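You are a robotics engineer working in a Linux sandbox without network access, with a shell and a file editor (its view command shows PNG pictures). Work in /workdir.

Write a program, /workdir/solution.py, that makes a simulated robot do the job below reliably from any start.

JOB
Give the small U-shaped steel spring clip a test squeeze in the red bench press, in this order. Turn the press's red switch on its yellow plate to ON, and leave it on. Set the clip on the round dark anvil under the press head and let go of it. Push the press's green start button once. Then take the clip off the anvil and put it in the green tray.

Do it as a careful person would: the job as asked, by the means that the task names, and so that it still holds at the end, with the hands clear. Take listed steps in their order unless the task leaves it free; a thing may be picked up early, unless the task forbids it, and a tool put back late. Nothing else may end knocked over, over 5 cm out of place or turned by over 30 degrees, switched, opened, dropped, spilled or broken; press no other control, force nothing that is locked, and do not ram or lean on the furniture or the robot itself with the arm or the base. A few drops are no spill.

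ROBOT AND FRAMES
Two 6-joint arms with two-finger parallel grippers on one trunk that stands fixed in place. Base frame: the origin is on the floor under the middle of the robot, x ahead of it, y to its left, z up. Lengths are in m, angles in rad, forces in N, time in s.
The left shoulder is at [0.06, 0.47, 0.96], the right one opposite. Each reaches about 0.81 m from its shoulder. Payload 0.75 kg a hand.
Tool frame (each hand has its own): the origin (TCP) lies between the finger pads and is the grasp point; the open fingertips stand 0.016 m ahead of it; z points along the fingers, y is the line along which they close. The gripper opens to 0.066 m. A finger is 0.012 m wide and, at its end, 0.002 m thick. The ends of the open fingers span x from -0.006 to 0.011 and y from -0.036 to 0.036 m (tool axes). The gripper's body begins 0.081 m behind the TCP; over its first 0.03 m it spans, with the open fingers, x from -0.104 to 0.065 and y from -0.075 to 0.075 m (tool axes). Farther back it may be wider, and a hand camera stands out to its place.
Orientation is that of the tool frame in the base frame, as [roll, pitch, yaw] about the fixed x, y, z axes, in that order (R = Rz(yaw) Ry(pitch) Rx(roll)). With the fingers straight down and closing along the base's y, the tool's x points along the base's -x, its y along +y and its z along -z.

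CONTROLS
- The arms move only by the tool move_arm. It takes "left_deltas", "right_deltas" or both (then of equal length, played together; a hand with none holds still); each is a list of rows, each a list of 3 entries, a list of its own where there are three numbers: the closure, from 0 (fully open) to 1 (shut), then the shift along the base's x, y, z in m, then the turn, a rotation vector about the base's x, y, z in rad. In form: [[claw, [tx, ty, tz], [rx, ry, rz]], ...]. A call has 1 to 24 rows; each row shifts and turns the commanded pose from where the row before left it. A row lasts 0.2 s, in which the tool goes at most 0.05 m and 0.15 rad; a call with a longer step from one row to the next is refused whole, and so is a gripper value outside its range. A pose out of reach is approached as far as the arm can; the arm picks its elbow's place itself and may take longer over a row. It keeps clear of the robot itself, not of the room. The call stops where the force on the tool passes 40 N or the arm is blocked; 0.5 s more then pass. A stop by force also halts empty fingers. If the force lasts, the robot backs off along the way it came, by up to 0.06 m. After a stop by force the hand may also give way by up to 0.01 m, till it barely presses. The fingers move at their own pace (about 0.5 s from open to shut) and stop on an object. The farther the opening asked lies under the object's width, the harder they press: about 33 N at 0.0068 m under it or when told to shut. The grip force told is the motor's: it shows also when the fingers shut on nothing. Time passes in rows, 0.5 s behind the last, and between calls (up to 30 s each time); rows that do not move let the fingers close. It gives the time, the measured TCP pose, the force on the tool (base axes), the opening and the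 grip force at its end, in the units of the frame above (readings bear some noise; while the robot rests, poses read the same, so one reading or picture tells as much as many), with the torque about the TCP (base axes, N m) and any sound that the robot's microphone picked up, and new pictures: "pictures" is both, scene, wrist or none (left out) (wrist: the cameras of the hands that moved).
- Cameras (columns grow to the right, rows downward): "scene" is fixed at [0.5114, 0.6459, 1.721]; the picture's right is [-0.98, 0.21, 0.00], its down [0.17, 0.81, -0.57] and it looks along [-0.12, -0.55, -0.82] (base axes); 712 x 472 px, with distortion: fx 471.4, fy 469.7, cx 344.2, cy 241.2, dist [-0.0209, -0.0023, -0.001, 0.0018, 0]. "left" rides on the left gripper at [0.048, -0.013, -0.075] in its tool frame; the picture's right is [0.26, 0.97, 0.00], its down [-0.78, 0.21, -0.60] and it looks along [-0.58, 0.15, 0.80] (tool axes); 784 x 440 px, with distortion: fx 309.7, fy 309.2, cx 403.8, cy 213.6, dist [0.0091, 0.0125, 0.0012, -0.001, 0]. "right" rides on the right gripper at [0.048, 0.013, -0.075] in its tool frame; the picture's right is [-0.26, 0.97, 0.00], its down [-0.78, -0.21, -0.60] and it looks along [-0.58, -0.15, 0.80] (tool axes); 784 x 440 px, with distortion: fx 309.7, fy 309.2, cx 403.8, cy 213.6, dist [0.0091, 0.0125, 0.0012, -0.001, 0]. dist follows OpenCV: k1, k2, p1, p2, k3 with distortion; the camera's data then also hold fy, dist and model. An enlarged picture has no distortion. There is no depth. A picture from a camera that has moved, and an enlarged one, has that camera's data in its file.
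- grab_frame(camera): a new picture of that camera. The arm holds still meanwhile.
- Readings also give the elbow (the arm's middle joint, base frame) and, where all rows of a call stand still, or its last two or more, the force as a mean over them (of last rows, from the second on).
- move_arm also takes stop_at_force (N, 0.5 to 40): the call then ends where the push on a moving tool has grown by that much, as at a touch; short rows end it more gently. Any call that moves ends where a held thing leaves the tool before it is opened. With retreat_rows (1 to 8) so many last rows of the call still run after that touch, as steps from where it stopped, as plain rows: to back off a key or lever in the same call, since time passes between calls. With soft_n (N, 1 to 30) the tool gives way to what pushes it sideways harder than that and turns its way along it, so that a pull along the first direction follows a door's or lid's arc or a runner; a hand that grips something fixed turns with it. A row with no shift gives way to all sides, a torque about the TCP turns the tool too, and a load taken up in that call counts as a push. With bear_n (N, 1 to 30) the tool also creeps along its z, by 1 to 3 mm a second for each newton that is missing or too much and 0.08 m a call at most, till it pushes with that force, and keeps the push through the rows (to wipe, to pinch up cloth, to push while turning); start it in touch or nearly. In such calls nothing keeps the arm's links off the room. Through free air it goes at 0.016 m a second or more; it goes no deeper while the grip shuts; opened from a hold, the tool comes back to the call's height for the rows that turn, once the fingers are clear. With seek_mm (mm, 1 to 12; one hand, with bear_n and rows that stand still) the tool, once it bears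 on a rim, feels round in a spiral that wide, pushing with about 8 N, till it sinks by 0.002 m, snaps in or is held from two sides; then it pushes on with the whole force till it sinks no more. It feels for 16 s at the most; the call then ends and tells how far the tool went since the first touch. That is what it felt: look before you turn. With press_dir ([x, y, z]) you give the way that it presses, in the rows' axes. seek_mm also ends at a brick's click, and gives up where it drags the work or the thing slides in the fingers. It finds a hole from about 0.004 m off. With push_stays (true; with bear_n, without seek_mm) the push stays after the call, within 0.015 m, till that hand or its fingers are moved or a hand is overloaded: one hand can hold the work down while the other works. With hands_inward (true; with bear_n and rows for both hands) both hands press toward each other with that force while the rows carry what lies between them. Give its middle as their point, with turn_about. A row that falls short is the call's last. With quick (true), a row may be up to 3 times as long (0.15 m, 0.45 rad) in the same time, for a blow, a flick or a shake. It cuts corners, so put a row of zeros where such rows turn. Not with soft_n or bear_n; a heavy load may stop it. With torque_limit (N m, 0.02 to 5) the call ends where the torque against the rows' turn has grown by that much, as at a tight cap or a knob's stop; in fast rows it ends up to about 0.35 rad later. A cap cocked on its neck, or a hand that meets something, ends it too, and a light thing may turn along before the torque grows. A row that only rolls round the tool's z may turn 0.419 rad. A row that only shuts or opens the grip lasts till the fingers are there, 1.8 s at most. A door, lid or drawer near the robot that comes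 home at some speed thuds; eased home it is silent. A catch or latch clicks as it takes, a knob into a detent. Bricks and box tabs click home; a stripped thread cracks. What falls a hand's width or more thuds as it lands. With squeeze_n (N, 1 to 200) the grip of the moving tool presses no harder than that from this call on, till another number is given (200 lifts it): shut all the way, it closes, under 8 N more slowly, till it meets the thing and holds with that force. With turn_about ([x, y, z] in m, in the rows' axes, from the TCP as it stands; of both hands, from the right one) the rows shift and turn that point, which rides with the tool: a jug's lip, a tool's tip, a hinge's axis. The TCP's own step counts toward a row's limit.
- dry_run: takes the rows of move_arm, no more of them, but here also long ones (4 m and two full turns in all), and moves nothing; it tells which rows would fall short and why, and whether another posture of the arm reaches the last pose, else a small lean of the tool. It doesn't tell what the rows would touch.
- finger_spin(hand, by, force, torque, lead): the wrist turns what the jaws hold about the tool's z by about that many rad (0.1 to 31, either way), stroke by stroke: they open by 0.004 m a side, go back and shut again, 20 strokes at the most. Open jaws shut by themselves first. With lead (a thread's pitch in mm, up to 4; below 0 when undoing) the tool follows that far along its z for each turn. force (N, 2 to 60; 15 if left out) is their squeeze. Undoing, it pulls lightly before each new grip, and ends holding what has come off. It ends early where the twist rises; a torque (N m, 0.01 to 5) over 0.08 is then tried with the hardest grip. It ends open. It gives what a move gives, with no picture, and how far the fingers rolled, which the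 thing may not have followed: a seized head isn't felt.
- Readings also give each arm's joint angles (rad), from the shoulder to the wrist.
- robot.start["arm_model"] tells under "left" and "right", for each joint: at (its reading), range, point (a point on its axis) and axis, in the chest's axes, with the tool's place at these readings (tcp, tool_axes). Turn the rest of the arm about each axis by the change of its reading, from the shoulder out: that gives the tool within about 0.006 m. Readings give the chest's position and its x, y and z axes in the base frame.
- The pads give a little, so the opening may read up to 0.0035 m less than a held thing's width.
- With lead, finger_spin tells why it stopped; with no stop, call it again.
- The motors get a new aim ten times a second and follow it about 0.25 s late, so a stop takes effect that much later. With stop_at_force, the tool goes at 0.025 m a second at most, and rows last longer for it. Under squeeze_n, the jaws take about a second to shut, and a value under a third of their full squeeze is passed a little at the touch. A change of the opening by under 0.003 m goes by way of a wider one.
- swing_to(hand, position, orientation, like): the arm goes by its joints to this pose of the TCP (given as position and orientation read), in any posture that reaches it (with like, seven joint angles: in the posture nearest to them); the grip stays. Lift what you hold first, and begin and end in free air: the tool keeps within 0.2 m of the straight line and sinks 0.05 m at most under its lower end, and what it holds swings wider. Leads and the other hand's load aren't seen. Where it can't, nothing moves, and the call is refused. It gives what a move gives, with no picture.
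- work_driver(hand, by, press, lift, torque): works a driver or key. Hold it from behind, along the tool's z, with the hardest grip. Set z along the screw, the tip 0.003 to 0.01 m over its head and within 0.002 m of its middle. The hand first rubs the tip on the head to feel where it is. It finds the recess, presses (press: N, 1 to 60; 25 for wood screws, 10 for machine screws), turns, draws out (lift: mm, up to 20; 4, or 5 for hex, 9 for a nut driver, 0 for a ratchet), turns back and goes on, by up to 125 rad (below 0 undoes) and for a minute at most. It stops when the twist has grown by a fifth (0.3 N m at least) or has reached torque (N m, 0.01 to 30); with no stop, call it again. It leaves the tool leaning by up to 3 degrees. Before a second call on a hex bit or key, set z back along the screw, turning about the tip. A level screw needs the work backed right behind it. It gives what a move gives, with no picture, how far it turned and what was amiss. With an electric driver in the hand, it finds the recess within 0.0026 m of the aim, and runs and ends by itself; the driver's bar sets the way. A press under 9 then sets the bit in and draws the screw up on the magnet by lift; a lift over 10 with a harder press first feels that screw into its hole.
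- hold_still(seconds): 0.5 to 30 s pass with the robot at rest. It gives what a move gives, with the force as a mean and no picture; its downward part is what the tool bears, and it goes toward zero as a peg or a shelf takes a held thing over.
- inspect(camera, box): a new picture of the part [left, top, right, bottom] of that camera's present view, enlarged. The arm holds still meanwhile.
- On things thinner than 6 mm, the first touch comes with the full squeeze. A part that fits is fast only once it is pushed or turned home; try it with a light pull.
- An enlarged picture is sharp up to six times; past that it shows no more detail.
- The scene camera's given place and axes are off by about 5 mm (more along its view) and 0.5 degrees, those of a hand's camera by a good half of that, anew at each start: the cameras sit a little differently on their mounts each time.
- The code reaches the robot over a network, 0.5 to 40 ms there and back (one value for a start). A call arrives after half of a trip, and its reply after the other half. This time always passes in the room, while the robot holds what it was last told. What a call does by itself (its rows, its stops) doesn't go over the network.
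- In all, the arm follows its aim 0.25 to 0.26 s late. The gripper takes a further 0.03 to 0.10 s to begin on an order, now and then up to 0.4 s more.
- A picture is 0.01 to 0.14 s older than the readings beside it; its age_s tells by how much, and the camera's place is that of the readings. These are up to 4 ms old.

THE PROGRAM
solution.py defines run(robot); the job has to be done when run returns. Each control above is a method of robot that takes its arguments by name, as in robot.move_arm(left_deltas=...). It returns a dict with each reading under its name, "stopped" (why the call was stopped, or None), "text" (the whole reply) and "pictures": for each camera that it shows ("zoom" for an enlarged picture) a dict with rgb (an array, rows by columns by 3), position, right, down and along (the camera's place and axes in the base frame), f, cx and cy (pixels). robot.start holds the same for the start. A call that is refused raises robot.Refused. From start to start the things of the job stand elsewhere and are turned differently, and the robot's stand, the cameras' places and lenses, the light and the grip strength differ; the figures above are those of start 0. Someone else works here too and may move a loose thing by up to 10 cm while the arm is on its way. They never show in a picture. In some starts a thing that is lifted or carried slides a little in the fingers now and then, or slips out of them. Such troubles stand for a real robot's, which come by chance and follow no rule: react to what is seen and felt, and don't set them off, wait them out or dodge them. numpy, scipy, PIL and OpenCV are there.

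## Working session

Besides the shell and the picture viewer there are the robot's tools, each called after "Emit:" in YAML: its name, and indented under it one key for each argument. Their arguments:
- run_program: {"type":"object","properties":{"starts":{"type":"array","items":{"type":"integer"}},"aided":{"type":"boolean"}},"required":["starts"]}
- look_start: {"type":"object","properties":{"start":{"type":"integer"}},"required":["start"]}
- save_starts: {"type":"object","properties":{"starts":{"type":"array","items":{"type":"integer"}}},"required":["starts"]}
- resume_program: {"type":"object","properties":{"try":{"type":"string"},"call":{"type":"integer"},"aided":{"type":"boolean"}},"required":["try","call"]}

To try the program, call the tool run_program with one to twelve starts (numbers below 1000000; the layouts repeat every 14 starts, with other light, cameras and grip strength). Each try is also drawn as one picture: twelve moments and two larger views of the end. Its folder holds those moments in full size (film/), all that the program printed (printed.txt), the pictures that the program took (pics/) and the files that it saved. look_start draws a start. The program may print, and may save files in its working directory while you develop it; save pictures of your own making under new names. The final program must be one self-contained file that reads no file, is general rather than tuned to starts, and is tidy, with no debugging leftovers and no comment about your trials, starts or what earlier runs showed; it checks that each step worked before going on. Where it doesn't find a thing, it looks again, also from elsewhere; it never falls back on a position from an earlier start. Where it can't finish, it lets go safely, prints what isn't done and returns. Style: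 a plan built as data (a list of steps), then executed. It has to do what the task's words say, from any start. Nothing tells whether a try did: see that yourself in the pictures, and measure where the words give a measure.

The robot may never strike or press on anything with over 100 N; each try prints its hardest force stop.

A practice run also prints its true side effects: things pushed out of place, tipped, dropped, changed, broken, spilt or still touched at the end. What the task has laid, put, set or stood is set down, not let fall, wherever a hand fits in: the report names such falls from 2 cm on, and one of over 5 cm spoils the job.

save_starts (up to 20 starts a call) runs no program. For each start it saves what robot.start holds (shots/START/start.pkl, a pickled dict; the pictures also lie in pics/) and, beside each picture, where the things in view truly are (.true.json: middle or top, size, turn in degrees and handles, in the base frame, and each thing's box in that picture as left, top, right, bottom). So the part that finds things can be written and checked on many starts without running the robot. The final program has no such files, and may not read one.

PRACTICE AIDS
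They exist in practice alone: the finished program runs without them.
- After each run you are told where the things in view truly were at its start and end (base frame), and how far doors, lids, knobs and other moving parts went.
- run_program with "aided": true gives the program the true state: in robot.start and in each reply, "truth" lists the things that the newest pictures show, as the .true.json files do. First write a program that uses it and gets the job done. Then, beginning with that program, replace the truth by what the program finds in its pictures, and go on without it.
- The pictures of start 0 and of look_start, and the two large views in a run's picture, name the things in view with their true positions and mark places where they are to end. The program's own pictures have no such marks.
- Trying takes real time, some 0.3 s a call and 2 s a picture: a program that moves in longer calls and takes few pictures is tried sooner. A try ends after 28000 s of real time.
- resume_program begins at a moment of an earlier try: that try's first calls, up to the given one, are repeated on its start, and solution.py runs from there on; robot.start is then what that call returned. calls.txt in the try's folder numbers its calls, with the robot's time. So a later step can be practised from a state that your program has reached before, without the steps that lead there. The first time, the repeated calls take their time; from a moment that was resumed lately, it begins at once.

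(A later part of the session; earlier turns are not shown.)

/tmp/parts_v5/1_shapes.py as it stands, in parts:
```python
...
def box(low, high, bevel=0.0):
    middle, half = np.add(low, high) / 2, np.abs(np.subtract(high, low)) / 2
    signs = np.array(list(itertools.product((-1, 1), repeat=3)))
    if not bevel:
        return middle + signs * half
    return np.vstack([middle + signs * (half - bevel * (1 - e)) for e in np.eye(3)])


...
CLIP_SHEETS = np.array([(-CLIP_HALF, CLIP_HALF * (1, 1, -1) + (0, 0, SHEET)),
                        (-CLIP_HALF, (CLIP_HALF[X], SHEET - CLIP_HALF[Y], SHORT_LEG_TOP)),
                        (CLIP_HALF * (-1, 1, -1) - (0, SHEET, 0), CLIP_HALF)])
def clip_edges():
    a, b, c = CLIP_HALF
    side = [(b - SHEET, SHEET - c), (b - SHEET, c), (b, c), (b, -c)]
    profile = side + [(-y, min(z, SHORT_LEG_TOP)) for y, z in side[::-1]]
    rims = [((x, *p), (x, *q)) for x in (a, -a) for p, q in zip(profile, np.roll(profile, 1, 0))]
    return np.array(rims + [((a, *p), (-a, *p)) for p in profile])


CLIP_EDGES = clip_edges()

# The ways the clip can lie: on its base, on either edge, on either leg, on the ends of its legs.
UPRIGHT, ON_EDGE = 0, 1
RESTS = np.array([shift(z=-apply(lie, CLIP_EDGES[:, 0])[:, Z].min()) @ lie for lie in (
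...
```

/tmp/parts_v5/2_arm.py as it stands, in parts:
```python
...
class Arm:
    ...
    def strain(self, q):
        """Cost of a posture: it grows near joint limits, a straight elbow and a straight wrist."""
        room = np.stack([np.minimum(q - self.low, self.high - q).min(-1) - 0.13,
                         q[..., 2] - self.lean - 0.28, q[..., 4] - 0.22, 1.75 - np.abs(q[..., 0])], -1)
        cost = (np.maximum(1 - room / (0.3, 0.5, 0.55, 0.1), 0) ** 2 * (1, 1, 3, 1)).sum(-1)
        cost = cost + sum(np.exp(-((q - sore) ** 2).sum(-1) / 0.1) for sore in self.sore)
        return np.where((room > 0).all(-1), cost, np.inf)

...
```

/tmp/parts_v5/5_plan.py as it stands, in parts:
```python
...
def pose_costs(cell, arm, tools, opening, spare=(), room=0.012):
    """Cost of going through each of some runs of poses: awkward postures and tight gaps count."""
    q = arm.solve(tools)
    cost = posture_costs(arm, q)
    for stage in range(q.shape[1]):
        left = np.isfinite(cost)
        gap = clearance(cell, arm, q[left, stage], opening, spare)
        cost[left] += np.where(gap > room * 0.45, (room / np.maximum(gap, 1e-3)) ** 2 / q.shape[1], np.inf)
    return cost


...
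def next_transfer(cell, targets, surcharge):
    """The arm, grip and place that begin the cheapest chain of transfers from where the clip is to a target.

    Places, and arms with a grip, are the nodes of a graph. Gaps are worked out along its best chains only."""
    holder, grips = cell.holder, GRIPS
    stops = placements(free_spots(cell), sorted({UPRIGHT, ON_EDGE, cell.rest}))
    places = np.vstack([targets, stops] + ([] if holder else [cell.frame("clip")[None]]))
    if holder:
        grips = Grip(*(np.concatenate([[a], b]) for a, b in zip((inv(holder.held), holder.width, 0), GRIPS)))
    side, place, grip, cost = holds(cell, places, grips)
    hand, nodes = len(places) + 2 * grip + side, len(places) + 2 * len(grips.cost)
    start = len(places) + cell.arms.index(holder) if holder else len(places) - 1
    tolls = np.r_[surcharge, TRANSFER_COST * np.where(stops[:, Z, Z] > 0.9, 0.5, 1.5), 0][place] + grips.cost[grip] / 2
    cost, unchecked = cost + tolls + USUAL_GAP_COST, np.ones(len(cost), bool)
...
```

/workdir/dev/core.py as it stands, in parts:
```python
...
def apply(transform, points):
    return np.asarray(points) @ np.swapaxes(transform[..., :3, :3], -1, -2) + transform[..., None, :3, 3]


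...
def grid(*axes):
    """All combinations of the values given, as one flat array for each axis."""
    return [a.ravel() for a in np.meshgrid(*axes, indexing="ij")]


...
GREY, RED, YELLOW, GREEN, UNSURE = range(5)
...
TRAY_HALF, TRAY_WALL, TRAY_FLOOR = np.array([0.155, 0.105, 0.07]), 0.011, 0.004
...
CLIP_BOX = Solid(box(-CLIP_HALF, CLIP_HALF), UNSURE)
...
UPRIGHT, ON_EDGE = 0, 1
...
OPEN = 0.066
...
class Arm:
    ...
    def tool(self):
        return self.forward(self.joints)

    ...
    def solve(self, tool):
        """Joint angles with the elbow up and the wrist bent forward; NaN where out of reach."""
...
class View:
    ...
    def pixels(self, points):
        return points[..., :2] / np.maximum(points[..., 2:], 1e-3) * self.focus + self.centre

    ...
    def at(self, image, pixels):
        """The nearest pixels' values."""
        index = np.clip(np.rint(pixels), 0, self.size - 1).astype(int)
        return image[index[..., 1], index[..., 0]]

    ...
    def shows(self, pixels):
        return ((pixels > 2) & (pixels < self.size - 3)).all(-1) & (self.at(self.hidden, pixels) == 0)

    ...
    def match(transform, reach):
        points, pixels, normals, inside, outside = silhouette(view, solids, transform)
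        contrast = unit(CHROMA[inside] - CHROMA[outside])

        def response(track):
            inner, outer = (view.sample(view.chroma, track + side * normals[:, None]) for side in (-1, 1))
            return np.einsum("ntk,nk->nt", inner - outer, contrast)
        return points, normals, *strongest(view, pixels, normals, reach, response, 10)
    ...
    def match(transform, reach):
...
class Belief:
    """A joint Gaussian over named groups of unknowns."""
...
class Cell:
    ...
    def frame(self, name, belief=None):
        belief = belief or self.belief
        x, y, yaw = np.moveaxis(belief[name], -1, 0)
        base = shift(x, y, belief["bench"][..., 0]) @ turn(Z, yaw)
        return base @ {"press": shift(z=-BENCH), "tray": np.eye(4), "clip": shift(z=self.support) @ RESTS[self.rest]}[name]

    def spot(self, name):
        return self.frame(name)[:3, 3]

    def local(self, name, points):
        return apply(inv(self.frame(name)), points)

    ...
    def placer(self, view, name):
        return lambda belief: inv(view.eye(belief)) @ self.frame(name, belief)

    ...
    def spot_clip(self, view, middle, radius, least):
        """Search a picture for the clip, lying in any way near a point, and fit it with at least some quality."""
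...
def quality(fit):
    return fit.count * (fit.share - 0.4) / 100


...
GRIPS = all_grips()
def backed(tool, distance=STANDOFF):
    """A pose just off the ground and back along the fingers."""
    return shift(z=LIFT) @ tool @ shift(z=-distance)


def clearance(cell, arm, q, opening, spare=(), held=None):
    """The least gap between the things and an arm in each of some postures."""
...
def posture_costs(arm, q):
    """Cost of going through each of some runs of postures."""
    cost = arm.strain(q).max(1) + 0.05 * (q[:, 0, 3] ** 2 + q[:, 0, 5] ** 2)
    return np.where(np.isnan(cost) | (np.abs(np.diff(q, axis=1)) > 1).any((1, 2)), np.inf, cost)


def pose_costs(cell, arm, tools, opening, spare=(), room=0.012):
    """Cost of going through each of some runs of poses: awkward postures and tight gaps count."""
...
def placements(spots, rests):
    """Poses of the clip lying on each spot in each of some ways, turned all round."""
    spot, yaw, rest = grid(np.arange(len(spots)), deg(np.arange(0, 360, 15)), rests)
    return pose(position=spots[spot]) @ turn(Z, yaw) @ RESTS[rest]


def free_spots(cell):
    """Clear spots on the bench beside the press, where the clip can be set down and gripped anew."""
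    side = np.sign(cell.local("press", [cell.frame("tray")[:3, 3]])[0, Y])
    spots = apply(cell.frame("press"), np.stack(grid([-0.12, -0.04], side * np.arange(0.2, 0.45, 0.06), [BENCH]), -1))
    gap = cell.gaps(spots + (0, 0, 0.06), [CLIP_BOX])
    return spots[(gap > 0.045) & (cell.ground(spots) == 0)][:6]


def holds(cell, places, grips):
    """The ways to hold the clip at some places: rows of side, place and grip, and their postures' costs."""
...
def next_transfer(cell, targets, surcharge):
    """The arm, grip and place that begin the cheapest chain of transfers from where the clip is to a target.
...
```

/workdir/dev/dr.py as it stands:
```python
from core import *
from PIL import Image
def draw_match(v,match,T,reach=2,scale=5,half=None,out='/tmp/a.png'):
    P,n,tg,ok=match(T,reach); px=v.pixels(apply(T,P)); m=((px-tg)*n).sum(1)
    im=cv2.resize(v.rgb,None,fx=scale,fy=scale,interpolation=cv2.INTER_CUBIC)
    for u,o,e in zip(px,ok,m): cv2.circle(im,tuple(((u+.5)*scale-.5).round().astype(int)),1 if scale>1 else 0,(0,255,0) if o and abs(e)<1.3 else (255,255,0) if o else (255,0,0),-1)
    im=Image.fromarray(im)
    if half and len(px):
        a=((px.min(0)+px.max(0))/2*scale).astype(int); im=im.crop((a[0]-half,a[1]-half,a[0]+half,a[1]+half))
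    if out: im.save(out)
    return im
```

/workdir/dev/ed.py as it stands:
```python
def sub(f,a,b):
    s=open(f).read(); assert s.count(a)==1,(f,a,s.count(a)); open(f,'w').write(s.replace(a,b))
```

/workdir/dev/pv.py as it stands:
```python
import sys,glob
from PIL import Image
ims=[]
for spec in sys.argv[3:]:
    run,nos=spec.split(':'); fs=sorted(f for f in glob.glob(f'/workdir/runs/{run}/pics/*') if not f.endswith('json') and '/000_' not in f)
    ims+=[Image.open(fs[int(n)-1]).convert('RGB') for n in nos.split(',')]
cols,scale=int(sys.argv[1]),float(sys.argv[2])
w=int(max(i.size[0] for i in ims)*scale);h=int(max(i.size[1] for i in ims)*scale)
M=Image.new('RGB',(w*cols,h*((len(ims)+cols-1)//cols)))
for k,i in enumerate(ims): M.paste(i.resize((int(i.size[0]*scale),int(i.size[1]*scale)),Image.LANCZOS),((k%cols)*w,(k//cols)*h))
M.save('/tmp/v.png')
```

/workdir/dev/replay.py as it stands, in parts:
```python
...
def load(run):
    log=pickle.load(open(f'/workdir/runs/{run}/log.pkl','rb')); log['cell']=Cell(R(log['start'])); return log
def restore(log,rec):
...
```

View /tmp/v.png

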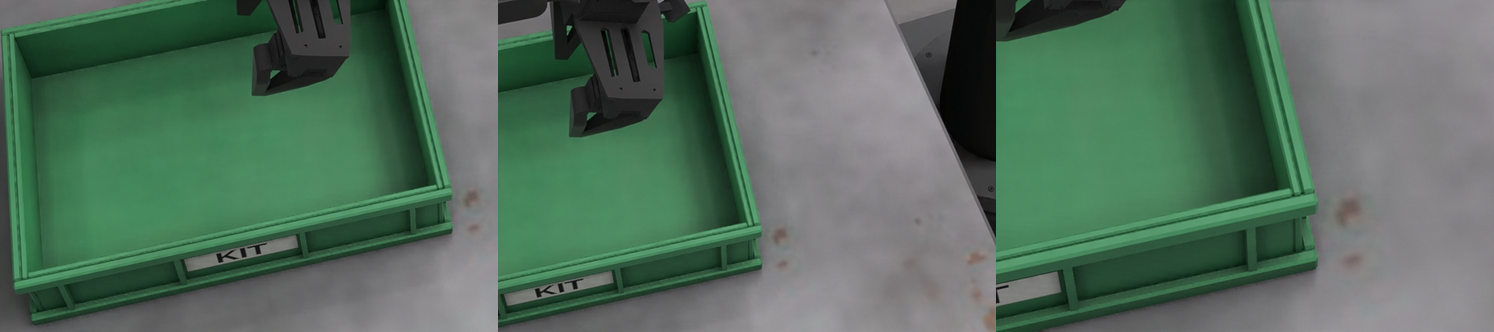

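```bash
cd /workdir; cat > dev/t26.py <<'EOF'
import sys,pickle,glob,re,numpy as np
sys.path.insert(0,'/workdir/dev')
out=[]
for d in sorted(glob.glob('/workdir/runs/0[12][0-9]_start*')):
    try: log=pickle.load(open(d+'/log.pkl','rb'))
    except Exception: continue
    F={}
    for l in open(d+'/log.txt'):
        m=re.match(r'\s*\d+ c(\d+)\s.*move_arm.*F \[([^\]]*)\]',l)
        if m: F[int(m[1])]=np.array(m[2].split(),float)
    for mv in log.get('moves',[]):
        if mv['n'] in F and not mv['touching']: out.append((np.degrees(mv['r1'][2]),np.degrees(mv['r1'][4]),np.linalg.norm(F[mv['n']]),int(d.split('start')[1])))
    del log
o=np.array(out)
for lo in range(25,130,5):
    s=o[(o[:,0]>=lo)&(o[:,0]<lo+5)]
    if len(s): print(lo,len(s),'F med %.0f max %.0f'%(np.median(s[:,2]),s[:,2].max()),sorted(set(s[:,3].astype(int).tolist()))[:14] if lo<45 else '')
for lo in range(10,60,5):
    s=o[(o[:,1]>=lo)&(o[:,1]<lo+5)]
    if len(s): print('wrist',lo,len(s),'F med %.0f max %.0f'%(np.median(s[:,2]),s[:,2].max()))
EOF
python3 dev/t26.py; cat > /tmp/a.py <<'EOF'
import sys; sys.path.insert(0,'/workdir/dev')
from replay import *
log=load('022_start47'); c=log['cell']; print([np.degrees(a.lean) for a in c.arms], c.arms[0].upper,c.arms[0].fore,c.arms[0].hand)
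n=[k for k,v in log['saves'].items() if v[0].startswith('put the clip in')][0]; sv=log['saves'][n][1]
vars(c).update(sv['cell']); c.belief.mean,c.belief.cov=sv['mean'],sv['cov']
for a,v in zip(c.arms,sv['arms']): vars(a).update(v)
P=c.frame('clip')[None]; side,place,grip,cost=holds(c,P,GRIPS)
for s,g,k in zip(side,grip,cost):
    arm=c.arms[s]; T=P[0]@GRIPS.tool[g]; q=arm.solve(np.array([T,backed(T,.025),backed(T)]))
    print(arm.side,GRIPS.cost[g],'h%.0f d%.0f'%(np.degrees(np.arctan2(T[1,2],T[0,2])),np.degrees(np.arcsin(-T[2,2]))),np.degrees(q[0]).round(),'%.1f'%k,clearance(c,arm,q,OPEN,[CLIP_BOX])*1e3)
EOF
python3 /tmp/a.py
```

```text
30 4 F med 34 max 36 [28, 33, 39, 42]
35 13 F med 32 max 40 [0, 6, 11, 20, 25, 31, 34, 35, 39, 45, 50]
40 29 F med 30 max 34 [0, 5, 6, 8, 9, 10, 11, 13, 20, 22, 28, 31, 33, 35]
45 77 F med 26 max 36 
50 127 F med 25 max 31 
55 204 F med 23 max 31 
60 228 F med 21 max 30 
65 285 F med 18 max 28 
70 343 F med 18 max 26 
75 258 F med 18 max 27 
80 202 F med 17 max 25 
85 166 F med 16 max 22 
90 303 F med 12 max 22 
95 448 F med 13 max 21 
100 178 F med 14 max 20 
105 118 F med 12 max 19 
110 128 F med 13 max 18 
115 165 F med 13 max 18 
120 37 F med 12 max 16 
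125 98 F med 12 max 17 
wrist 15 3 F med 16 max 17
wrist 20 18 F med 23 max 27
wrist 25 3 F med 16 max 18
wrist 30 40 F med 19 max 28
wrist 35 112 F med 20 max 31
wrist 40 180 F med 15 max 32
wrist 45 264 F med 15 max 40
wrist 50 266 F med 16 max 34
wrist 55 482 F med 16 max 33
[np.float64(11.226861276898058), np.float64(11.23868730126996)] 0.30586441440612216 0.299951562756389 0.19971925295273862
right 0.0 h-16 d65 [  30.   40.   46.  -18.   77. -133.] 0.4 [-18.6 -27.6 -23.9]
right 0.0 h-16 d65 [ 30.  41.  43. -18.  78.  46.] 0.2 [-35.1 -32.2 -35.4]
right 0.0 h-16 d55 [  32.   34.   60.  -28.   64. -124.] 0.2 [ -7.6 -23.5  -4.8]
right 0.0 h-16 d55 [ 32.  35.  58. -28.  65.  55.] 0.1 [-38.7 -24.8 -36.7]
right 0.0 h-16 d45 [  35.   30.   70.  -42.   55. -112.] 0.2 [ 2.3 -7.3 20.7]
right 0.0 h-16 d45 [ 34.  31.  69. -41.  56.  67.] 0.1 [-34.4 -24.5 -11.5]
right 0.0 h-16 d35 [ 37.  29.  78. -58.  50. -97.] 0.2 [ 7.6  8.4 41.2]
right 0.0 h-16 d35 [ 37.  29.  77. -58.  50.  82.] 0.2 [-15.9  -1.   20.2]
right 0.0 h-16 d25 [ 39.  29.  85. -77.  49. -80.] 0.2 [17.3 26.8 52.3]
right 0.0 h-16 d25 [ 38.  29.  84. -76.  49.  99.] 0.3 [ 4.2 26.3 52.3]
right 1.0 h-16 d65 [  30.   39.   48.  -18.   76. -132.] 0.4 [-14.6 -24.9 -25.7]
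right 1.0 h-16 d65 [ 30.  41.  45. -18.  77.  47.] 0.2 [-35.4 -34.  -31.8]
right 1.0 h-16 d55 [  33.   33.   61.  -29.   63. -124.] 0.2 [ -5.4 -21.2  -2.6]
right 1.0 h-16 d55 [ 32.  34.  59. -28.  64.  55.] 0.1 [-35.  -29.5 -31.9]
right 1.0 h-16 d45 [  35.   30.   72.  -42.   54. -111.] 0.2 [ 7.5 -5.8 23.5]
right 1.0 h-16 d45 [ 35.  31.  70. -42.  55.  68.] 0.1 [-34.3 -21.8  -7.4]
right 1.0 h-16 d35 [ 37.  29.  80. -59.  49. -95.] 0.2 [13.3 13.1 47.1]
right 1.0 h-16 d35 [ 37.  29.  79. -59.  50.  83.] 0.2 [-14.5   2.2  25. ]
right 1.0 h-16 d25 [ 39.  29.  86. -78.  49. -78.] 0.2 [11.8 31.1 55.5]
right 1.0 h-16 d25 [ 39.  29.  85. -77.  49. 101.] 0.3 [ 7.7 29.9 55.5]
```

```bash
cd /workdir; grep -E "tray" runs/022_start47/log.txt | cut -c1-170 | head -12; cat >> /tmp/a.py <<'EOF'
print(free_spots(c), c.known, c.rest, c.belief['tray'])
spots = np.stack(grid([-0.08, -0.04, 0, 0.04, 0.08], [-0.035, 0, 0.035], [TRAY_FLOOR]), -1)
targets = placements(spots, [UPRIGHT]); tg=c.frame('tray')@targets
s,p,g,k=holds(c,tg,GRIPS); print(len(s),np.bincount(s))
st=placements(free_spots(c),[0,1]); s,p,g,k=holds(c,st,GRIPS); print(len(s),np.bincount(s))
try: print(next_transfer(c,tg,5*norm(targets[:,:2,3],axis=1)))
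except Trouble as e: print(e)
EOF
python3 /tmp/a.py | tail -12
```

```text
   0 c0     0.0 ===== find the press, the tray and the clip
  22 c4     7.0 find tray #2 True [779.1 343.   65.3] t0.8
 123 c40   55.2 tray [779.9 341.2  65.3] ['1.00/66'] t2.2
 264 c71  122.5 tray [778.2 342.4  65.4] ['1.00/66'] t2.9
 319 c83  151.7 PRINT DROP at press [-0.1  0.1  0.1] tray [-0.5  0.1  0.2]
 329 c88  157.4 tray [778.4 342.1  65.3] ['1.00/66'] t1.6
 449 c118 207.2 tray [778.7 342.2  65.3] ['1.00/66'] t2.5
 497 c135 236.1 ===== put the clip in the tray
 499 c136 236.1 tray [778.6 342.   65.4] ['1.00/66'] t1.7
 500 c136 236.1 PRINT Trouble, trying to put the clip in the tray: there is no way to move the clip on from where it is.
 500 c136 236.1 ===== put the clip in the tray
 503 c137 236.1 tray [778.6 341.8  65.3] ['1.00/65'] t3.2
right 1.0 h-16 d35 [ 37.  29.  79. -59.  50.  83.] 0.2 [-14.5   2.2  25. ]
right 1.0 h-16 d25 [ 39.  29.  86. -78.  49. -78.] 0.2 [11.8 31.1 55.5]
right 1.0 h-16 d25 [ 39.  29.  85. -77.  49. 101.] 0.3 [ 7.7 29.9 55.5]
[[ 0.5 -0.   0.9]
 [ 0.5  0.   0.9]
 [ 0.5  0.1  0.9]
 [ 0.5  0.2  0.9]
 [ 0.5  0.2  0.9]
 [ 0.6 -0.   0.9]] {'clip', 'tray', 'press'} 0 [0.8 0.3 1.1]
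3522 [3522]
19611 [15375  4236]
there is no way to move the clip on from where it is
```

```bash
cd /workdir; cat >> /tmp/a.py <<'EOF'
print('---'); np.set_printoptions(precision=3)
print(free_spots(c))
for gi in range(len(GRIPS.cost)):
    T=P[0]@GRIPS.tool[gi]; arm=c.arms[1]
    runs=np.stack([T,backed(T,.025),backed(T)])[None]
    k0=pose_costs(c,arm,runs,OPEN,[CLIP_BOX])
    if np.isfinite(k0[0]) and T[2,2]<-.3:
        T2=st@GRIPS.tool[gi]; ok=T2[:,2,2]<-.3; runs=np.stack([T2,backed(T2,.025),backed(T2)],1)[ok]
        q=arm.solve(runs); pc=posture_costs(arm,q); k=pose_costs(c,arm,runs,OPEN,[CLIP_BOX])
        print(gi,'d%.0f'%np.degrees(np.arcsin(-T[2,2])),k0,np.isfinite(pc).sum(),np.isfinite(k).sum())
        for j in np.flatnonzero(np.isfinite(pc))[:60]: print('    ',runs[j,0,:3,3],np.degrees(q[j,0]).round(),(clearance(c,arm,q[j],OPEN,[CLIP_BOX])*1e3).round())
EOF
python3 /tmp/a.py | sed -n '/^---/,$p' | head -70
```

```text
---
[[ 0.495 -0.025  0.859]
 [ 0.496  0.035  0.859]
 [ 0.496  0.095  0.859]
 [ 0.497  0.155  0.859]
 [ 0.498  0.215  0.859]
 [ 0.575 -0.026  0.859]]
46 d35 [1.729] 27 0
     [ 0.487 -0.023  0.89 ] [ 61.  52.  56. -59.  69. -82.] [ 1. 22. 48.]
     [ 0.486 -0.025  0.89 ] [ 59.  43.  73. -65.  51. -82.] [ 1. 22. 48.]
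     [ 0.487 -0.027  0.89 ] [ 56.  37.  85. -74.  34. -83.] [ 1. 22. 48.]
     [ 0.488 -0.03   0.89 ] [ 51.  33.  92. -85.  17. -83.] [ 1. 22. 48.]
     [ 0.491 -0.033  0.89 ] [40. 33. 93. 86. 16. 82.] [-6.  6. 22.]
     [ 0.493 -0.034  0.89 ] [35. 37. 86. 74. 33. 83.] [-17. -10.  -2.]
     [ 0.495 -0.034  0.89 ] [32. 42. 75. 66. 50. 82.] [-9. -7. -8.]
     [ 0.497 -0.034  0.89 ] [30. 51. 58. 59. 67. 82.] [-36. -40. -33.]
     [0.487 0.035 0.89 ] [ 62.  55.  50. -58.  59. -93.] [ 1. 22. 48.]
     [0.487 0.033 0.89 ] [ 60.  46.  67. -63.  40. -94.] [ 1. 22. 48.]
     [0.488 0.03  0.89 ] [  56.   41.   77.  -66.   23. -100.] [ 1. 22. 48.]
     [0.491 0.027 0.89 ] [ 45.  40.  80.  62.  13. 110.] [ 1. 17. 36.]
     [0.493 0.026 0.89 ] [41. 43. 73. 65. 30. 97.] [ 1.  8. 15.]
     [0.496 0.026 0.89 ] [37. 50. 61. 61. 48. 93.] [-7. -7. -8.]
     [0.498 0.026 0.89 ] [35. 61. 38. 56. 68. 94.] [-11. -30. -33.]
     [0.488 0.093 0.89 ] [  63.   61.   39.  -52.   50. -108.] [ 1. 22. 48.]
     [0.489 0.09  0.89 ] [  59.   52.   56.  -51.   31. -116.] [ 1. 22. 48.]
     [0.49  0.089 0.89 ] [  55.   48.   63.  -30.   16. -146.] [ 1. 22. 48.]
     [0.492 0.087 0.89 ] [ 50.  48.  63.  31.  16. 144.] [ 1. 22. 48.]
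     [0.494 0.086 0.89 ] [ 45.  52.  56.  51.  31. 115.] [ 1. 22. 22.]
     [0.496 0.086 0.89 ] [ 42.  61.  39.  52.  51. 108.] [ 1. 14. -8.]
     [ 0.566 -0.026  0.89 ] [ 52.  53.  55. -58.  50. -97.] [ 1. 22. 48.]
     [ 0.567 -0.028  0.89 ] [  49.   46.   68.  -62.   31. -101.] [-3. 16. 28.]
     [ 0.568 -0.03   0.89 ] [  44.   42.   75.  -54.   14. -118.] [-20.  -5.   1.]
     [ 0.571 -0.034  0.89 ] [ 34.  44.  72.  61.  24. 106.] [-21. -11.  -3.]
     [ 0.573 -0.034  0.89 ] [31. 49. 62. 60. 41. 98.] [-39. -40. -33.]
     [ 0.575 -0.035  0.89 ] [28. 59. 42. 56. 61. 97.] [-39. -40. -33.]
48 d25 [0.431] 27 0
     [ 0.486 -0.023  0.889] [ 63.  54.  59. -70.  70. -74.] [-24.  -8.  11.]
     [ 0.486 -0.025  0.889] [ 61.  45.  77. -81.  54. -68.] [-24.  -8.  11.]
     [ 0.486 -0.027  0.889] [ 58.  38.  90. -97.  38. -59.] [-24.  -8.  11.]
     [ 0.487 -0.03   0.889] [  52.   34.   97. -126.   25.  -42.] [-24.  -8.  11.]
     [ 0.491 -0.033  0.889] [ 39.  34.  98. 129.  24.  40.] [-24.  -8.   3.]
     [ 0.493 -0.034  0.889] [34. 38. 91. 99. 37. 58.] [-27. -20.  -3.]
     [ 0.495 -0.034  0.889] [30. 44. 78. 82. 52. 67.] [-25. -20. -19.]
     [ 0.498 -0.034  0.889] [28. 53. 61. 71. 69. 73.] [-34. -40. -38.]
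     [0.487 0.035 0.889] [ 64.  56.  55. -73.  59. -80.] [-24.  -8.  11.]
     [0.487 0.033 0.889] [ 61.  47.  73. -85.  41. -73.] [-24.  -8.  11.]
     [0.488 0.03  0.889] [  57.   42.   83. -106.   25.  -61.] [-24.  -8.  11.]
     [0.489 0.028 0.889] [  51.   40.   87. -155.   13.  -22.] [-24.  -8.  11.]
     [0.491 0.027 0.889] [ 45.  40.  86. 127.  17.  45.] [-24.  -8.  11.]
     [0.493 0.026 0.889] [40. 44. 79. 95. 32. 68.] [-24.  -8.  -1.]
     [0.496 0.026 0.889] [36. 50. 66. 79. 48. 76.] [-24.  -8.  -8.]
     [0.498 0.026 0.889] [34. 62. 43. 69. 67. 83.] [-24. -31. -38.]
     [0.488 0.093 0.889] [ 64.  59.  48. -72.  46. -90.] [-24.  -8.  11.]
     [0.488 0.09  0.889] [ 60.  51.  64. -84.  27. -83.] [-24.  -8.  11.]
     [0.494 0.086 0.889] [45. 51. 64. 84. 28. 83.] [-24.  -8.  11.]
     [0.496 0.086 0.889] [41. 59. 48. 71. 46. 90.] [-24.  -8.  -8.]
     [0.49  0.148 0.889] [  58.   60.   47.  -54.   15. -121.] [-24.  -8.  11.]
     [ 0.566 -0.026  0.889] [ 54.  53.  61. -77.  49. -80.] [-24.  -8.  11.]
     [ 0.566 -0.028  0.889] [ 50.  46.  75. -91.  31. -72.] [-24.  -8.  11.]
     [ 0.567 -0.03   0.889] [  45.   42.   82. -121.   16.  -51.] [-24.  -8.   4.]
     [ 0.571 -0.034  0.889] [ 34.  44.  78. 101.  24.  66.] [-33. -20. -19.]
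     [ 0.573 -0.035  0.889] [29. 49. 68. 82. 41. 77.] [-35. -39. -33.]
     [ 0.575 -0.035  0.889] [26. 59. 48. 71. 59. 84.] [-35. -40. -38.]
118 d35 [0.763] 28 0
     [ 0.483 -0.022  0.884] [ 62.  52.  57. -59.  69. -81.] [-4. 16. 42.]
     [ 0.483 -0.025  0.884] [ 60.  43.  74. -66.  51. -81.] [-4. 16. 42.]
     [ 0.483 -0.028  0.884] [ 56.  37.  86. -75.  34. -81.] [-4. 16. 42.]
     [ 0.485 -0.031  0.884] [ 52.  33.  93. -89.  18. -79.] [-4. 16. 42.]
     [ 0.489 -0.036  0.884] [40. 33. 94. 90. 16. 78.] [-8.  5. 16.]
     [ 0.492 -0.037  0.884] [35. 37. 87. 76. 33. 81.] [-22. -11.  -3.]
```

```bash
cd /workdir; cat > /tmp/e.py <<'EOF'
import sys; sys.path.insert(0,'/workdir/dev')
from ed import sub
sub('parts/2_arm.py','''q[..., 2] - self.lean - 0.28, q[..., 4] - 0.22''','''q[..., 2] - self.lean - 0.38, q[..., 4] - 0.22''')
sub('parts/2_arm.py','''(0.3, 0.5, 0.55, 0.1), 0) ** 2 * (1, 1, 3, 1))''','''(0.3, 0.4, 0.55, 0.1), 0) ** 2 * (1, 2.5, 3, 1))''')
sub('parts/5_plan.py','''        cost[left] += np.where(gap > room * 0.45, (room / np.maximum(gap, 1e-3)) ** 2 / q.shape[1], np.inf)
''','''        cost[left] += ((room / np.maximum(gap, 1e-3)) ** 2 / q.shape[1]
                       + np.select([gap < 0.2 * room, gap < 0.45 * room], [np.inf, 5]))
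''')
sub('parts/5_plan.py','sorted({UPRIGHT, ON_EDGE, cell.rest})','sorted({UPRIGHT, *ON_EDGES, cell.rest})')
sub('parts/1_shapes.py','UPRIGHT, ON_EDGE = 0, 1','UPRIGHT, ON_EDGES = 0, (1, 2)')
sub('parts/1_shapes.py','''CLIP_EDGES = clip_edges()
''','''CLIP_EDGES = clip_edges()
CLIP_STEEL = np.vstack([(box(*sheet) + sheet.mean(0)) / 2 for sheet in CLIP_SHEETS])    # points well inside it
''')
EOF
python3 /tmp/e.py; bash dev/build.sh foot4.py; python3 /tmp/a.py | sed -n '/^---/q;p' | tail -12; cat dev/t23.py; sed -i 's/^sys.path.insert(0,.\/tmp.); import core_old//' dev/t22.py; python3 dev/t22.py 2>&1 | grep -v "^ *$" | cut -c1-170 | head -75
```

```text
 [ 0.5  0.2  0.9]
 [ 0.5  0.2  0.9]
 [ 0.6 -0.   0.9]] {'clip', 'press', 'tray'} 0 [0.8 0.3 1.1]
3370 [3370]
19044 [14978  4066]
(<core.Arm object at 0x7f4f18568cd0>, Grip(tool=array([[ 0.4,  0. , -0.9,  0. ],
       [ 0. , -1. ,  0. , -0. ],
       [-0.9, -0. , -0.4,  0. ],
       [ 0. ,  0. ,  0. ,  1. ]]), width=np.float64(0.0436), cost=np.float64(0.0)), array([[-1. ,  0.3,  0. ,  0.5],
       [-0.3, -1. ,  0. ,  0. ],
       [ 0. ,  0. ,  1. ,  0.9],
       [ 0. ,  0. ,  0. ,  1. ]]))
# clip fits on logged pictures, with the expectation shaken
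from replay import *
rng=np.random.default_rng(0); out=[]
for run in sys.argv[1:]:
    log=load(run)
    for rec in log['recs']:
        if rec['kind']!='clip' or not (rec['res'] or rec['side']): continue
        u=rec['truth'].get('u-shaped spacer'); a=rec['truth'].get('rivet anvil')
        c,v,arm=restore(log,rec); d=rng.normal(size=3)*[.003,.003,float(os.environ.get('DY',.08))]; c.belief['clip'][:]+=d*bool(c.belief['clip'].any()); fs=[]
        ad=c.belief.adopt; c.belief.adopt=lambda f:(fs.append(f),ad(f))
        Belief.__deepcopy__=lambda s,m:(lambda o:(vars(o).update(slots=s.slots,mean=s.mean.copy(),cov=s.cov.copy()),o)[1])(object.__new__(Belief))
        t=time.process_time(); ok=c.spot_clip(v,rec['args'][0]+(*d[:2],0),rec['args'][1],.2); t=time.process_time()-t; del c.belief.adopt
        if not ok: print(run,rec['no'],'FAIL was',rec['res']); continue
        e=1e3*(c.local('press',[c.spot('clip')])[0]-(np.array(u['centre'])-a['top'])); y=(np.degrees(c.belief['clip'][2]-c.belief['press'][2])-u['yaw']+90)%180-90
        out.append((fs[-1].share,quality(fs[-1]),norm(e),abs(y),t))
        if fs[-1].share<.66 or norm(e)>5.5 or abs(y)>4 or c.rest: print(run,rec['no'],rec['side'],'%.2f %.2f'%out[-1][:2],c.rest,e,'%.1f'%y,u.get('tilt'))
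print(len(out),np.mean(out,0).round(2).tolist())
200 101
start 0 [ 51. -17.] 6
   l w44 k0.0 (0.45,0.05) h -83 d 75 U s0.0 c24 -> (0.39,0.03) h  -0 d 75 U s0.0 c24 t 0.7 0.7
   r w44 k0.0 (0.38,0.03) h  -0 d 25 U s0.0 c12 -> (0.50,-0.17) h  -0 d 25 U s0.0 c12 t 0.4 0.4
   r w44 k0.0 (0.50,-0.17) h  -0 d 25 U s0.0 c12 -> (0.38,0.03) h  -0 d 25 U s0.0 c12 t 0.9 0.9
   l w44 k0.0 (0.39,0.03) h  -0 d 65 U s0.0 c24 -> (0.64,0.29) h -34 d 65 U s0.0 c22 t 0.6 0.6
start 1 [41. -2.] 6
   l w44 k0.0 (0.33,0.19) h-140 d 25 U s0.0 c12 -> (0.40,-0.02) h  -0 d 25 U s0.0 c12 t 0.3 0.3
   l w44 k0.0 (0.40,-0.02) h  -0 d 25 U s0.0 c12 -> (0.60,0.46) h -57 d 25 U s0.0 c16 t 0.7 0.7
start 2 [ 51. -12.] 6
   r w44 k0.0 (0.36,0.21) h  48 d 25 U s2.3 c12 -> (0.50,-0.12) h   0 d 25 U s0.0 c12 t 0.4 0.4
   r w44 k0.0 (0.50,-0.12) h   0 d 25 U s0.0 c12 -> (0.38,0.08) h  15 d 25 U s0.0 c12 t 0.9 0.9
   l w44 k0.0 (0.39,0.08) h  15 d 75 U s0.0 c24 -> (0.61,0.45) h  -1 d 75 U s0.0 c28 t 0.6 0.6
start 3 [51. -7.] 6
   l w44 k0.0 (0.51,0.21) h  17 d 25 U s0.0 c12 -> (0.51,-0.06) h -90 d 25 U s1.0 c12 t 0.4 0.4
   r w44 k0.0 (0.51,-0.08) h  90 d 25 U s0.0 c12 -> (0.38,0.13) h  30 d 25 U s0.2 c12 t 0.9 0.9
   l w44 k0.0 (0.40,0.13) h-150 d 55 F s0.0 c24 -> (0.70,0.41) h -32 d 55 F s0.0 c28 t 0.6 0.6
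start 4 [ 41. -22.] 6
   l w44 k0.0 (0.38,0.01) h -67 d 75 U s0.0 c24 -> (0.29,0.16) h -75 d 75 U s0.0 c24 t 0.9 0.9
   r w44 k0.0 (0.29,0.15) h 105 d 25 U s0.0 c12 -> (0.40,-0.22) h   0 d 25 U s0.0 c12 t 0.4 0.4
   r w44 k0.0 (0.40,-0.22) h   0 d 25 U s0.0 c12 -> (0.29,0.15) h 105 d 25 U s0.0 c12 t 1.1 1.1
   l w44 k0.0 (0.29,0.16) h -75 d 75 U s0.0 c24 -> (0.58,0.25) h -17 d 75 U s0.0 c28 t 0.6 0.6
start 5 [ 61. -22.] 6
   l w44 k0.0 (0.53,0.16) h-107 d 45 F s0.0 c24 -> (0.48,0.04) h  15 d 45 F s0.0 c24 t 0.5 0.5
   r w44 k0.0 (0.48,0.04) h  15 d 25 U s0.0 c12 -> (0.60,-0.22) h   0 d 25 U s0.5 c12 t 0.4 0.4
   r w44 k0.0 (0.60,-0.22) h   0 d 25 U s0.5 c12 -> (0.48,0.04) h  15 d 25 U s0.0 c12 t 0.8 0.8
   l w44 k0.0 (0.48,0.04) h  15 d 45 F s0.0 c24 -> (0.75,0.31) h -24 d 45 F s0.5 c16 t 0.5 0.5
start 6 [51. -7.] 6
   l w44 k0.0 (0.36,0.13) h -99 d 25 U s0.0 c12 -> (0.51,-0.06) h -90 d 25 U s1.0 c12 t 0.5 0.5
   r w44 k0.0 (0.51,-0.08) h  90 d 25 U s0.0 c12 -> (0.38,0.13) h  30 d 25 U s0.2 c12 t 0.9 0.9
   l w44 k0.0 (0.38,0.13) h  30 d 55 F s0.0 c24 -> (0.68,0.28) h -48 d 55 F s0.1 c28 t 0.5 0.5
start 7 [ 51. -22.] 6
   l w18 k2.0 (0.54,-0.05) h -20 d 35 U s0.4 c14 -> (0.40,0.00) h-105 d 35 U s0.0 c19 t 0.5 0.5
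   r w44 k0.0 (0.38,-0.02) h -15 d 25 U s0.0 c12 -> (0.50,-0.22) h   0 d 25 U s0.1 c12 t 0.3 0.3
   r w44 k0.0 (0.50,-0.22) h   0 d 25 U s0.1 c12 -> (0.38,-0.02) h -15 d 25 U s0.0 c12 t 0.9 0.9
   l w44 k0.0 (0.39,-0.02) h -15 d 65 U s0.0 c24 -> (0.63,0.30) h  -5 d 65 U s0.0 c28 t 0.6 0.6
start 8 [56. -7.] 6
   l w44 k0.0 (0.46,0.22) h 179 d 85 F s0.0 c25 -> (0.44,0.13) h-150 d 85 F s0.0 c25 t 0.5 0.5
   r w44 k0.0 (0.43,0.13) h  30 d 25 U s0.5 c12 -> (0.55,-0.07) h   0 d 25 U s0.0 c12 t 0.4 0.4
   r w44 k0.0 (0.55,-0.07) h   0 d 25 U s0.0 c12 -> (0.43,0.13) h  30 d 25 U s0.5 c12 t 0.8 0.8
   l w44 k0.0 (0.44,0.13) h  30 d 75 U s0.0 c24 -> (0.60,0.49) h -11 d 75 U s0.0 c28 t 0.6 0.6
start 9 [ 51. -12.] 6
   l w44 k0.0 (0.46,0.08) h -48 d 75 U s0.0 c24 -> (0.39,0.08) h  15 d 75 U s0.0 c24 t 0.5 0.5
   r w44 k0.0 (0.38,0.08) h  15 d 25 U s0.0 c12 -> (0.50,-0.12) h  -0 d 25 U s0.0 c12 t 0.3 0.3
   r w44 k0.0 (0.50,-0.12) h  -0 d 25 U s0.0 c12 -> (0.38,0.08) h  15 d 25 U s0.0 c12 t 0.8 0.8
   l w44 k0.0 (0.39,0.08) h  15 d 45 U s0.0 c24 -> (0.73,0.32) h -34 d 45 U s0.2 c22 t 0.5 0.5
start 10 [ 51. -22.] 6
   l w44 k0.0 (0.38,0.18) h -69 d 75 U s0.0 c24 -> (0.39,0.04) h   0 d 75 U s0.0 c24 t 0.7 0.7
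   r w44 k0.0 (0.38,0.04) h   0 d 25 U s0.0 c12 -> (0.50,-0.22) h   0 d 25 U s0.1 c12 t 0.4 0.4
   r w44 k0.0 (0.50,-0.22) h   0 d 25 U s0.1 c12 -> (0.38,0.04) h   0 d 25 U s0.0 c12 t 1.0 1.0
   l w44 k0.0 (0.38,0.04) h   0 d 45 F s0.0 c24 -> (0.73,0.33) h -39 d 45 F s0.1 c 9 t 0.5 0.5
start 11 [ 51. -17.] 6
   l w44 k0.0 (0.56,0.15) h -26 d 65 U s0.0 c24 -> (0.39,0.03) h   0 d 65 U s0.0 c24 t 0.5 0.5
   r w44 k0.0 (0.38,0.03) h   0 d 25 U s0.0 c12 -> (0.50,-0.17) h   0 d 25 U s0.0 c12 t 0.3 0.3
   r w44 k0.0 (0.50,-0.17) h   0 d 25 U s0.0 c12 -> (0.38,0.03) h   0 d 25 U s0.0 c12 t 0.9 0.9
   l w44 k0.0 (0.39,0.03) h   0 d 55 U s0.0 c24 -> (0.69,0.32) h   0 d 55 U s0.0 c10 t 0.5 0.5
start 12 [ 51. -22.] 3
   l w2 k4.0 (0.49,-0.05) h -50 d 55 U s0.2 c21 -> (0.38,-0.04) h -15 d 55 U s0.0 c23 t 0.7 0.7
   r w44 k0.0 (0.38,-0.02) h -15 d 25 U s0.0 c12 -> (0.50,-0.22) h   0 d 25 U s0.1 c12 t 0.2 0.2
   r w44 k0.0 (0.50,-0.22) h   0 d 25 U s0.1 c12 -> (0.38,0.04) h   0 d 25 U s0.0 c12 t 0.9 0.9
   l w44 k0.0 (0.39,0.04) h   0 d 75 U s0.0 c20 -> (0.54,0.20) h -39 d 75 U s0.0 c28 t 0.5 0.5
start 13 [ 51. -12.] 6
   l w44 k0.0 (0.36,0.17) h  64 d 85 F s0.0 c25 -> (0.39,0.08) h-165 d 85 F s0.0 c25 t 0.7 0.7
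   r w44 k0.0 (0.38,0.08) h  15 d 25 U s0.0 c12 -> (0.50,-0.12) h   0 d 25 U s0.0 c12 t 0.4 0.4
   r w44 k0.0 (0.50,-0.12) h   0 d 25 U s0.0 c12 -> (0.38,0.08) h  15 d 25 U s0.0 c12 t 0.7 0.7
   l w44 k0.0 (0.39,0.08) h  15 d 75 U s0.0 c24 -> (0.64,0.37) h  -8 d 75 U s0.0 c28 t 0.5 0.5
         1557054 function calls (1557006 primitive calls) in 31.755 seconds
   Ordered by: internal time
   List reduced from 240 to 8 due to restriction <8>
   ncalls  tottime  percall  cumtime  percall filename:lineno(function)
      298    4.660    0.016    8.377    0.028 /workdir/dev/core.py:306(solve)
       51    3.366    0.066    3.366    0.066 {built-in method numpy._core._multiarray_umath.c_einsum}
    79511    3.154    0.000    3.154    0.000 {method 'reduce' of 'numpy.ufunc' objects}
     7574    2.785    0.000    3.185    0.000 /workdir/dev/core.py:46(turn)
    34485    2.601    0.000    5.985    0.000 /workdir/dev/core.py:133(box_distance)Traceback (most recent call last):
  File "/tmp/a.py", line 28, in <module>
    for j in np.flatnonzero(np.isfinite(pc))[:60]: print('    ',runs[j,0,:3,3],np.degrees(q[j,0]).round(),(clearance(c,arm,q[j],OPEN,[CLIP_BOX])*1e3).round())
                                                   ~~~~~^^^^^^^^^^^^^^^^^^^^^^^^^^^^^^^^^^^^^^^^^^^^^^^^^^^^^^^^^^^^^^^^^^^^^^^^^^^^^^^^^^^^^^^^^^^^^^^^^^^^^^
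BrokenPipeError: [Errno 32] Broken pipe
```

```bash
cd /workdir; cat > dev/t27.py <<'EOF'
# steel share of logged clip fits
from replay import *
out=[]
for run in sys.argv[1:]:
    log=load(run)
    for rec in log['recs']:
        if rec['kind']!='clip': continue
        if rec['side'] and rec['res'] and rec['args'][1]<.03 and rec['no']%3: continue
        u=rec['truth'].get('u-shaped spacer'); a=rec['truth'].get('rivet anvil')
        c,v,arm=restore(log,rec); fs=[]
        ad=c.belief.adopt; c.belief.adopt=lambda f:(fs.append(f),ad(f))
        Belief.__deepcopy__=lambda s,m:(lambda o:(vars(o).update(slots=s.slots,mean=s.mean.copy(),cov=s.cov.copy()),o)[1])(object.__new__(Belief))
        ok=c.spot_clip(v,rec['args'][0],rec['args'][1],.1); del c.belief.adopt
        if not ok: continue
        e=1e3*norm(c.local('press',[c.spot('clip')])[0]-(np.array(u['centre'])-a['top']))
        px=v.pixels(apply(c.placer(v,'clip')(c.belief),CLIP_STEEL)); sh=v.shows(px); st=(v.at(v.colours,px)==GREY)[sh].mean()
        print(run,rec['no'],rec['side'],'r%.3f'%rec['args'][1],'share %.2f q %.2f steel %.2f shows %.2f err %.0f'%(fs[-1].share,quality(fs[-1]),st,sh.mean(),e),'rest',c.rest,flush=True)
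EOF
cd dev; (python3 t27.py $(cd ../runs; ls -d 022* 019*) > /tmp/o1.txt &  python3 t27.py $(cd ../runs; ls -d 020* 021*) > /tmp/o2.txt; wait); cat /tmp/o1.txt /tmp/o2.txt | awk '$14>8 || $10<0.9 || $6<0.7' ; cat /tmp/o1.txt /tmp/o2.txt | wc -l
```

```text
019_start21 8 right r0.125 share 0.68 q 0.41 steel 1.00 shows 1.00 err 0 rest 0
019_start32 21 right r0.024 share 0.69 q 0.56 steel 1.00 shows 1.00 err 0 rest 0
019_start32 27 right r0.024 share 0.64 q 0.48 steel 1.00 shows 1.00 err 2 rest 0
022_start46 22 None r0.125 share 0.88 q 0.66 steel 0.54 shows 1.00 err 2 rest 0
022_start46 23 None r0.012 share 0.96 q 0.76 steel 0.50 shows 1.00 err 2 rest 0
022_start46 24 right r0.024 share 0.85 q 0.86 steel 0.88 shows 1.00 err 0 rest 0
022_start46 45 left r0.024 share 0.82 q 0.70 steel 0.79 shows 1.00 err 7 rest 0
022_start48 12 left r0.125 share 0.68 q 0.29 steel 0.00 shows 1.00 err 121 rest 3
022_start48 13 left r0.012 share 0.74 q 0.35 steel 0.00 shows 1.00 err 119 rest 3
022_start48 27 right r0.125 share 0.88 q 0.63 steel 0.75 shows 0.83 err 1 rest 1
022_start49 21 right r0.024 share 0.63 q 0.45 steel 0.96 shows 1.00 err 3 rest 0
022_start49 39 None r0.125 share 0.62 q 0.39 steel 0.00 shows 1.00 err 217 rest 2
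022_start49 40 None r0.012 share 0.63 q 0.41 steel 0.00 shows 1.00 err 217 rest 2
022_start50 51 left r0.024 share 0.83 q 0.81 steel 0.33 shows 1.00 err 5 rest 0
022_start51 31 None r0.125 share 0.81 q 0.61 steel 0.79 shows 1.00 err 2 rest 1
022_start51 32 None r0.012 share 0.84 q 0.66 steel 0.62 shows 1.00 err 2 rest 1
020_start35 18 left r0.024 share 0.68 q 0.27 steel 1.00 shows 1.00 err 2 rest 0
020_start38 48 left r0.024 share 0.84 q 0.89 steel 0.58 shows 1.00 err 3 rest 0
175
```

```bash
cd /workdir; python3 dev/pv.py 2 0.9 022_start50:51 020_start38:48 022_start46:23 022_start48:13
```

```text
(no output)
```

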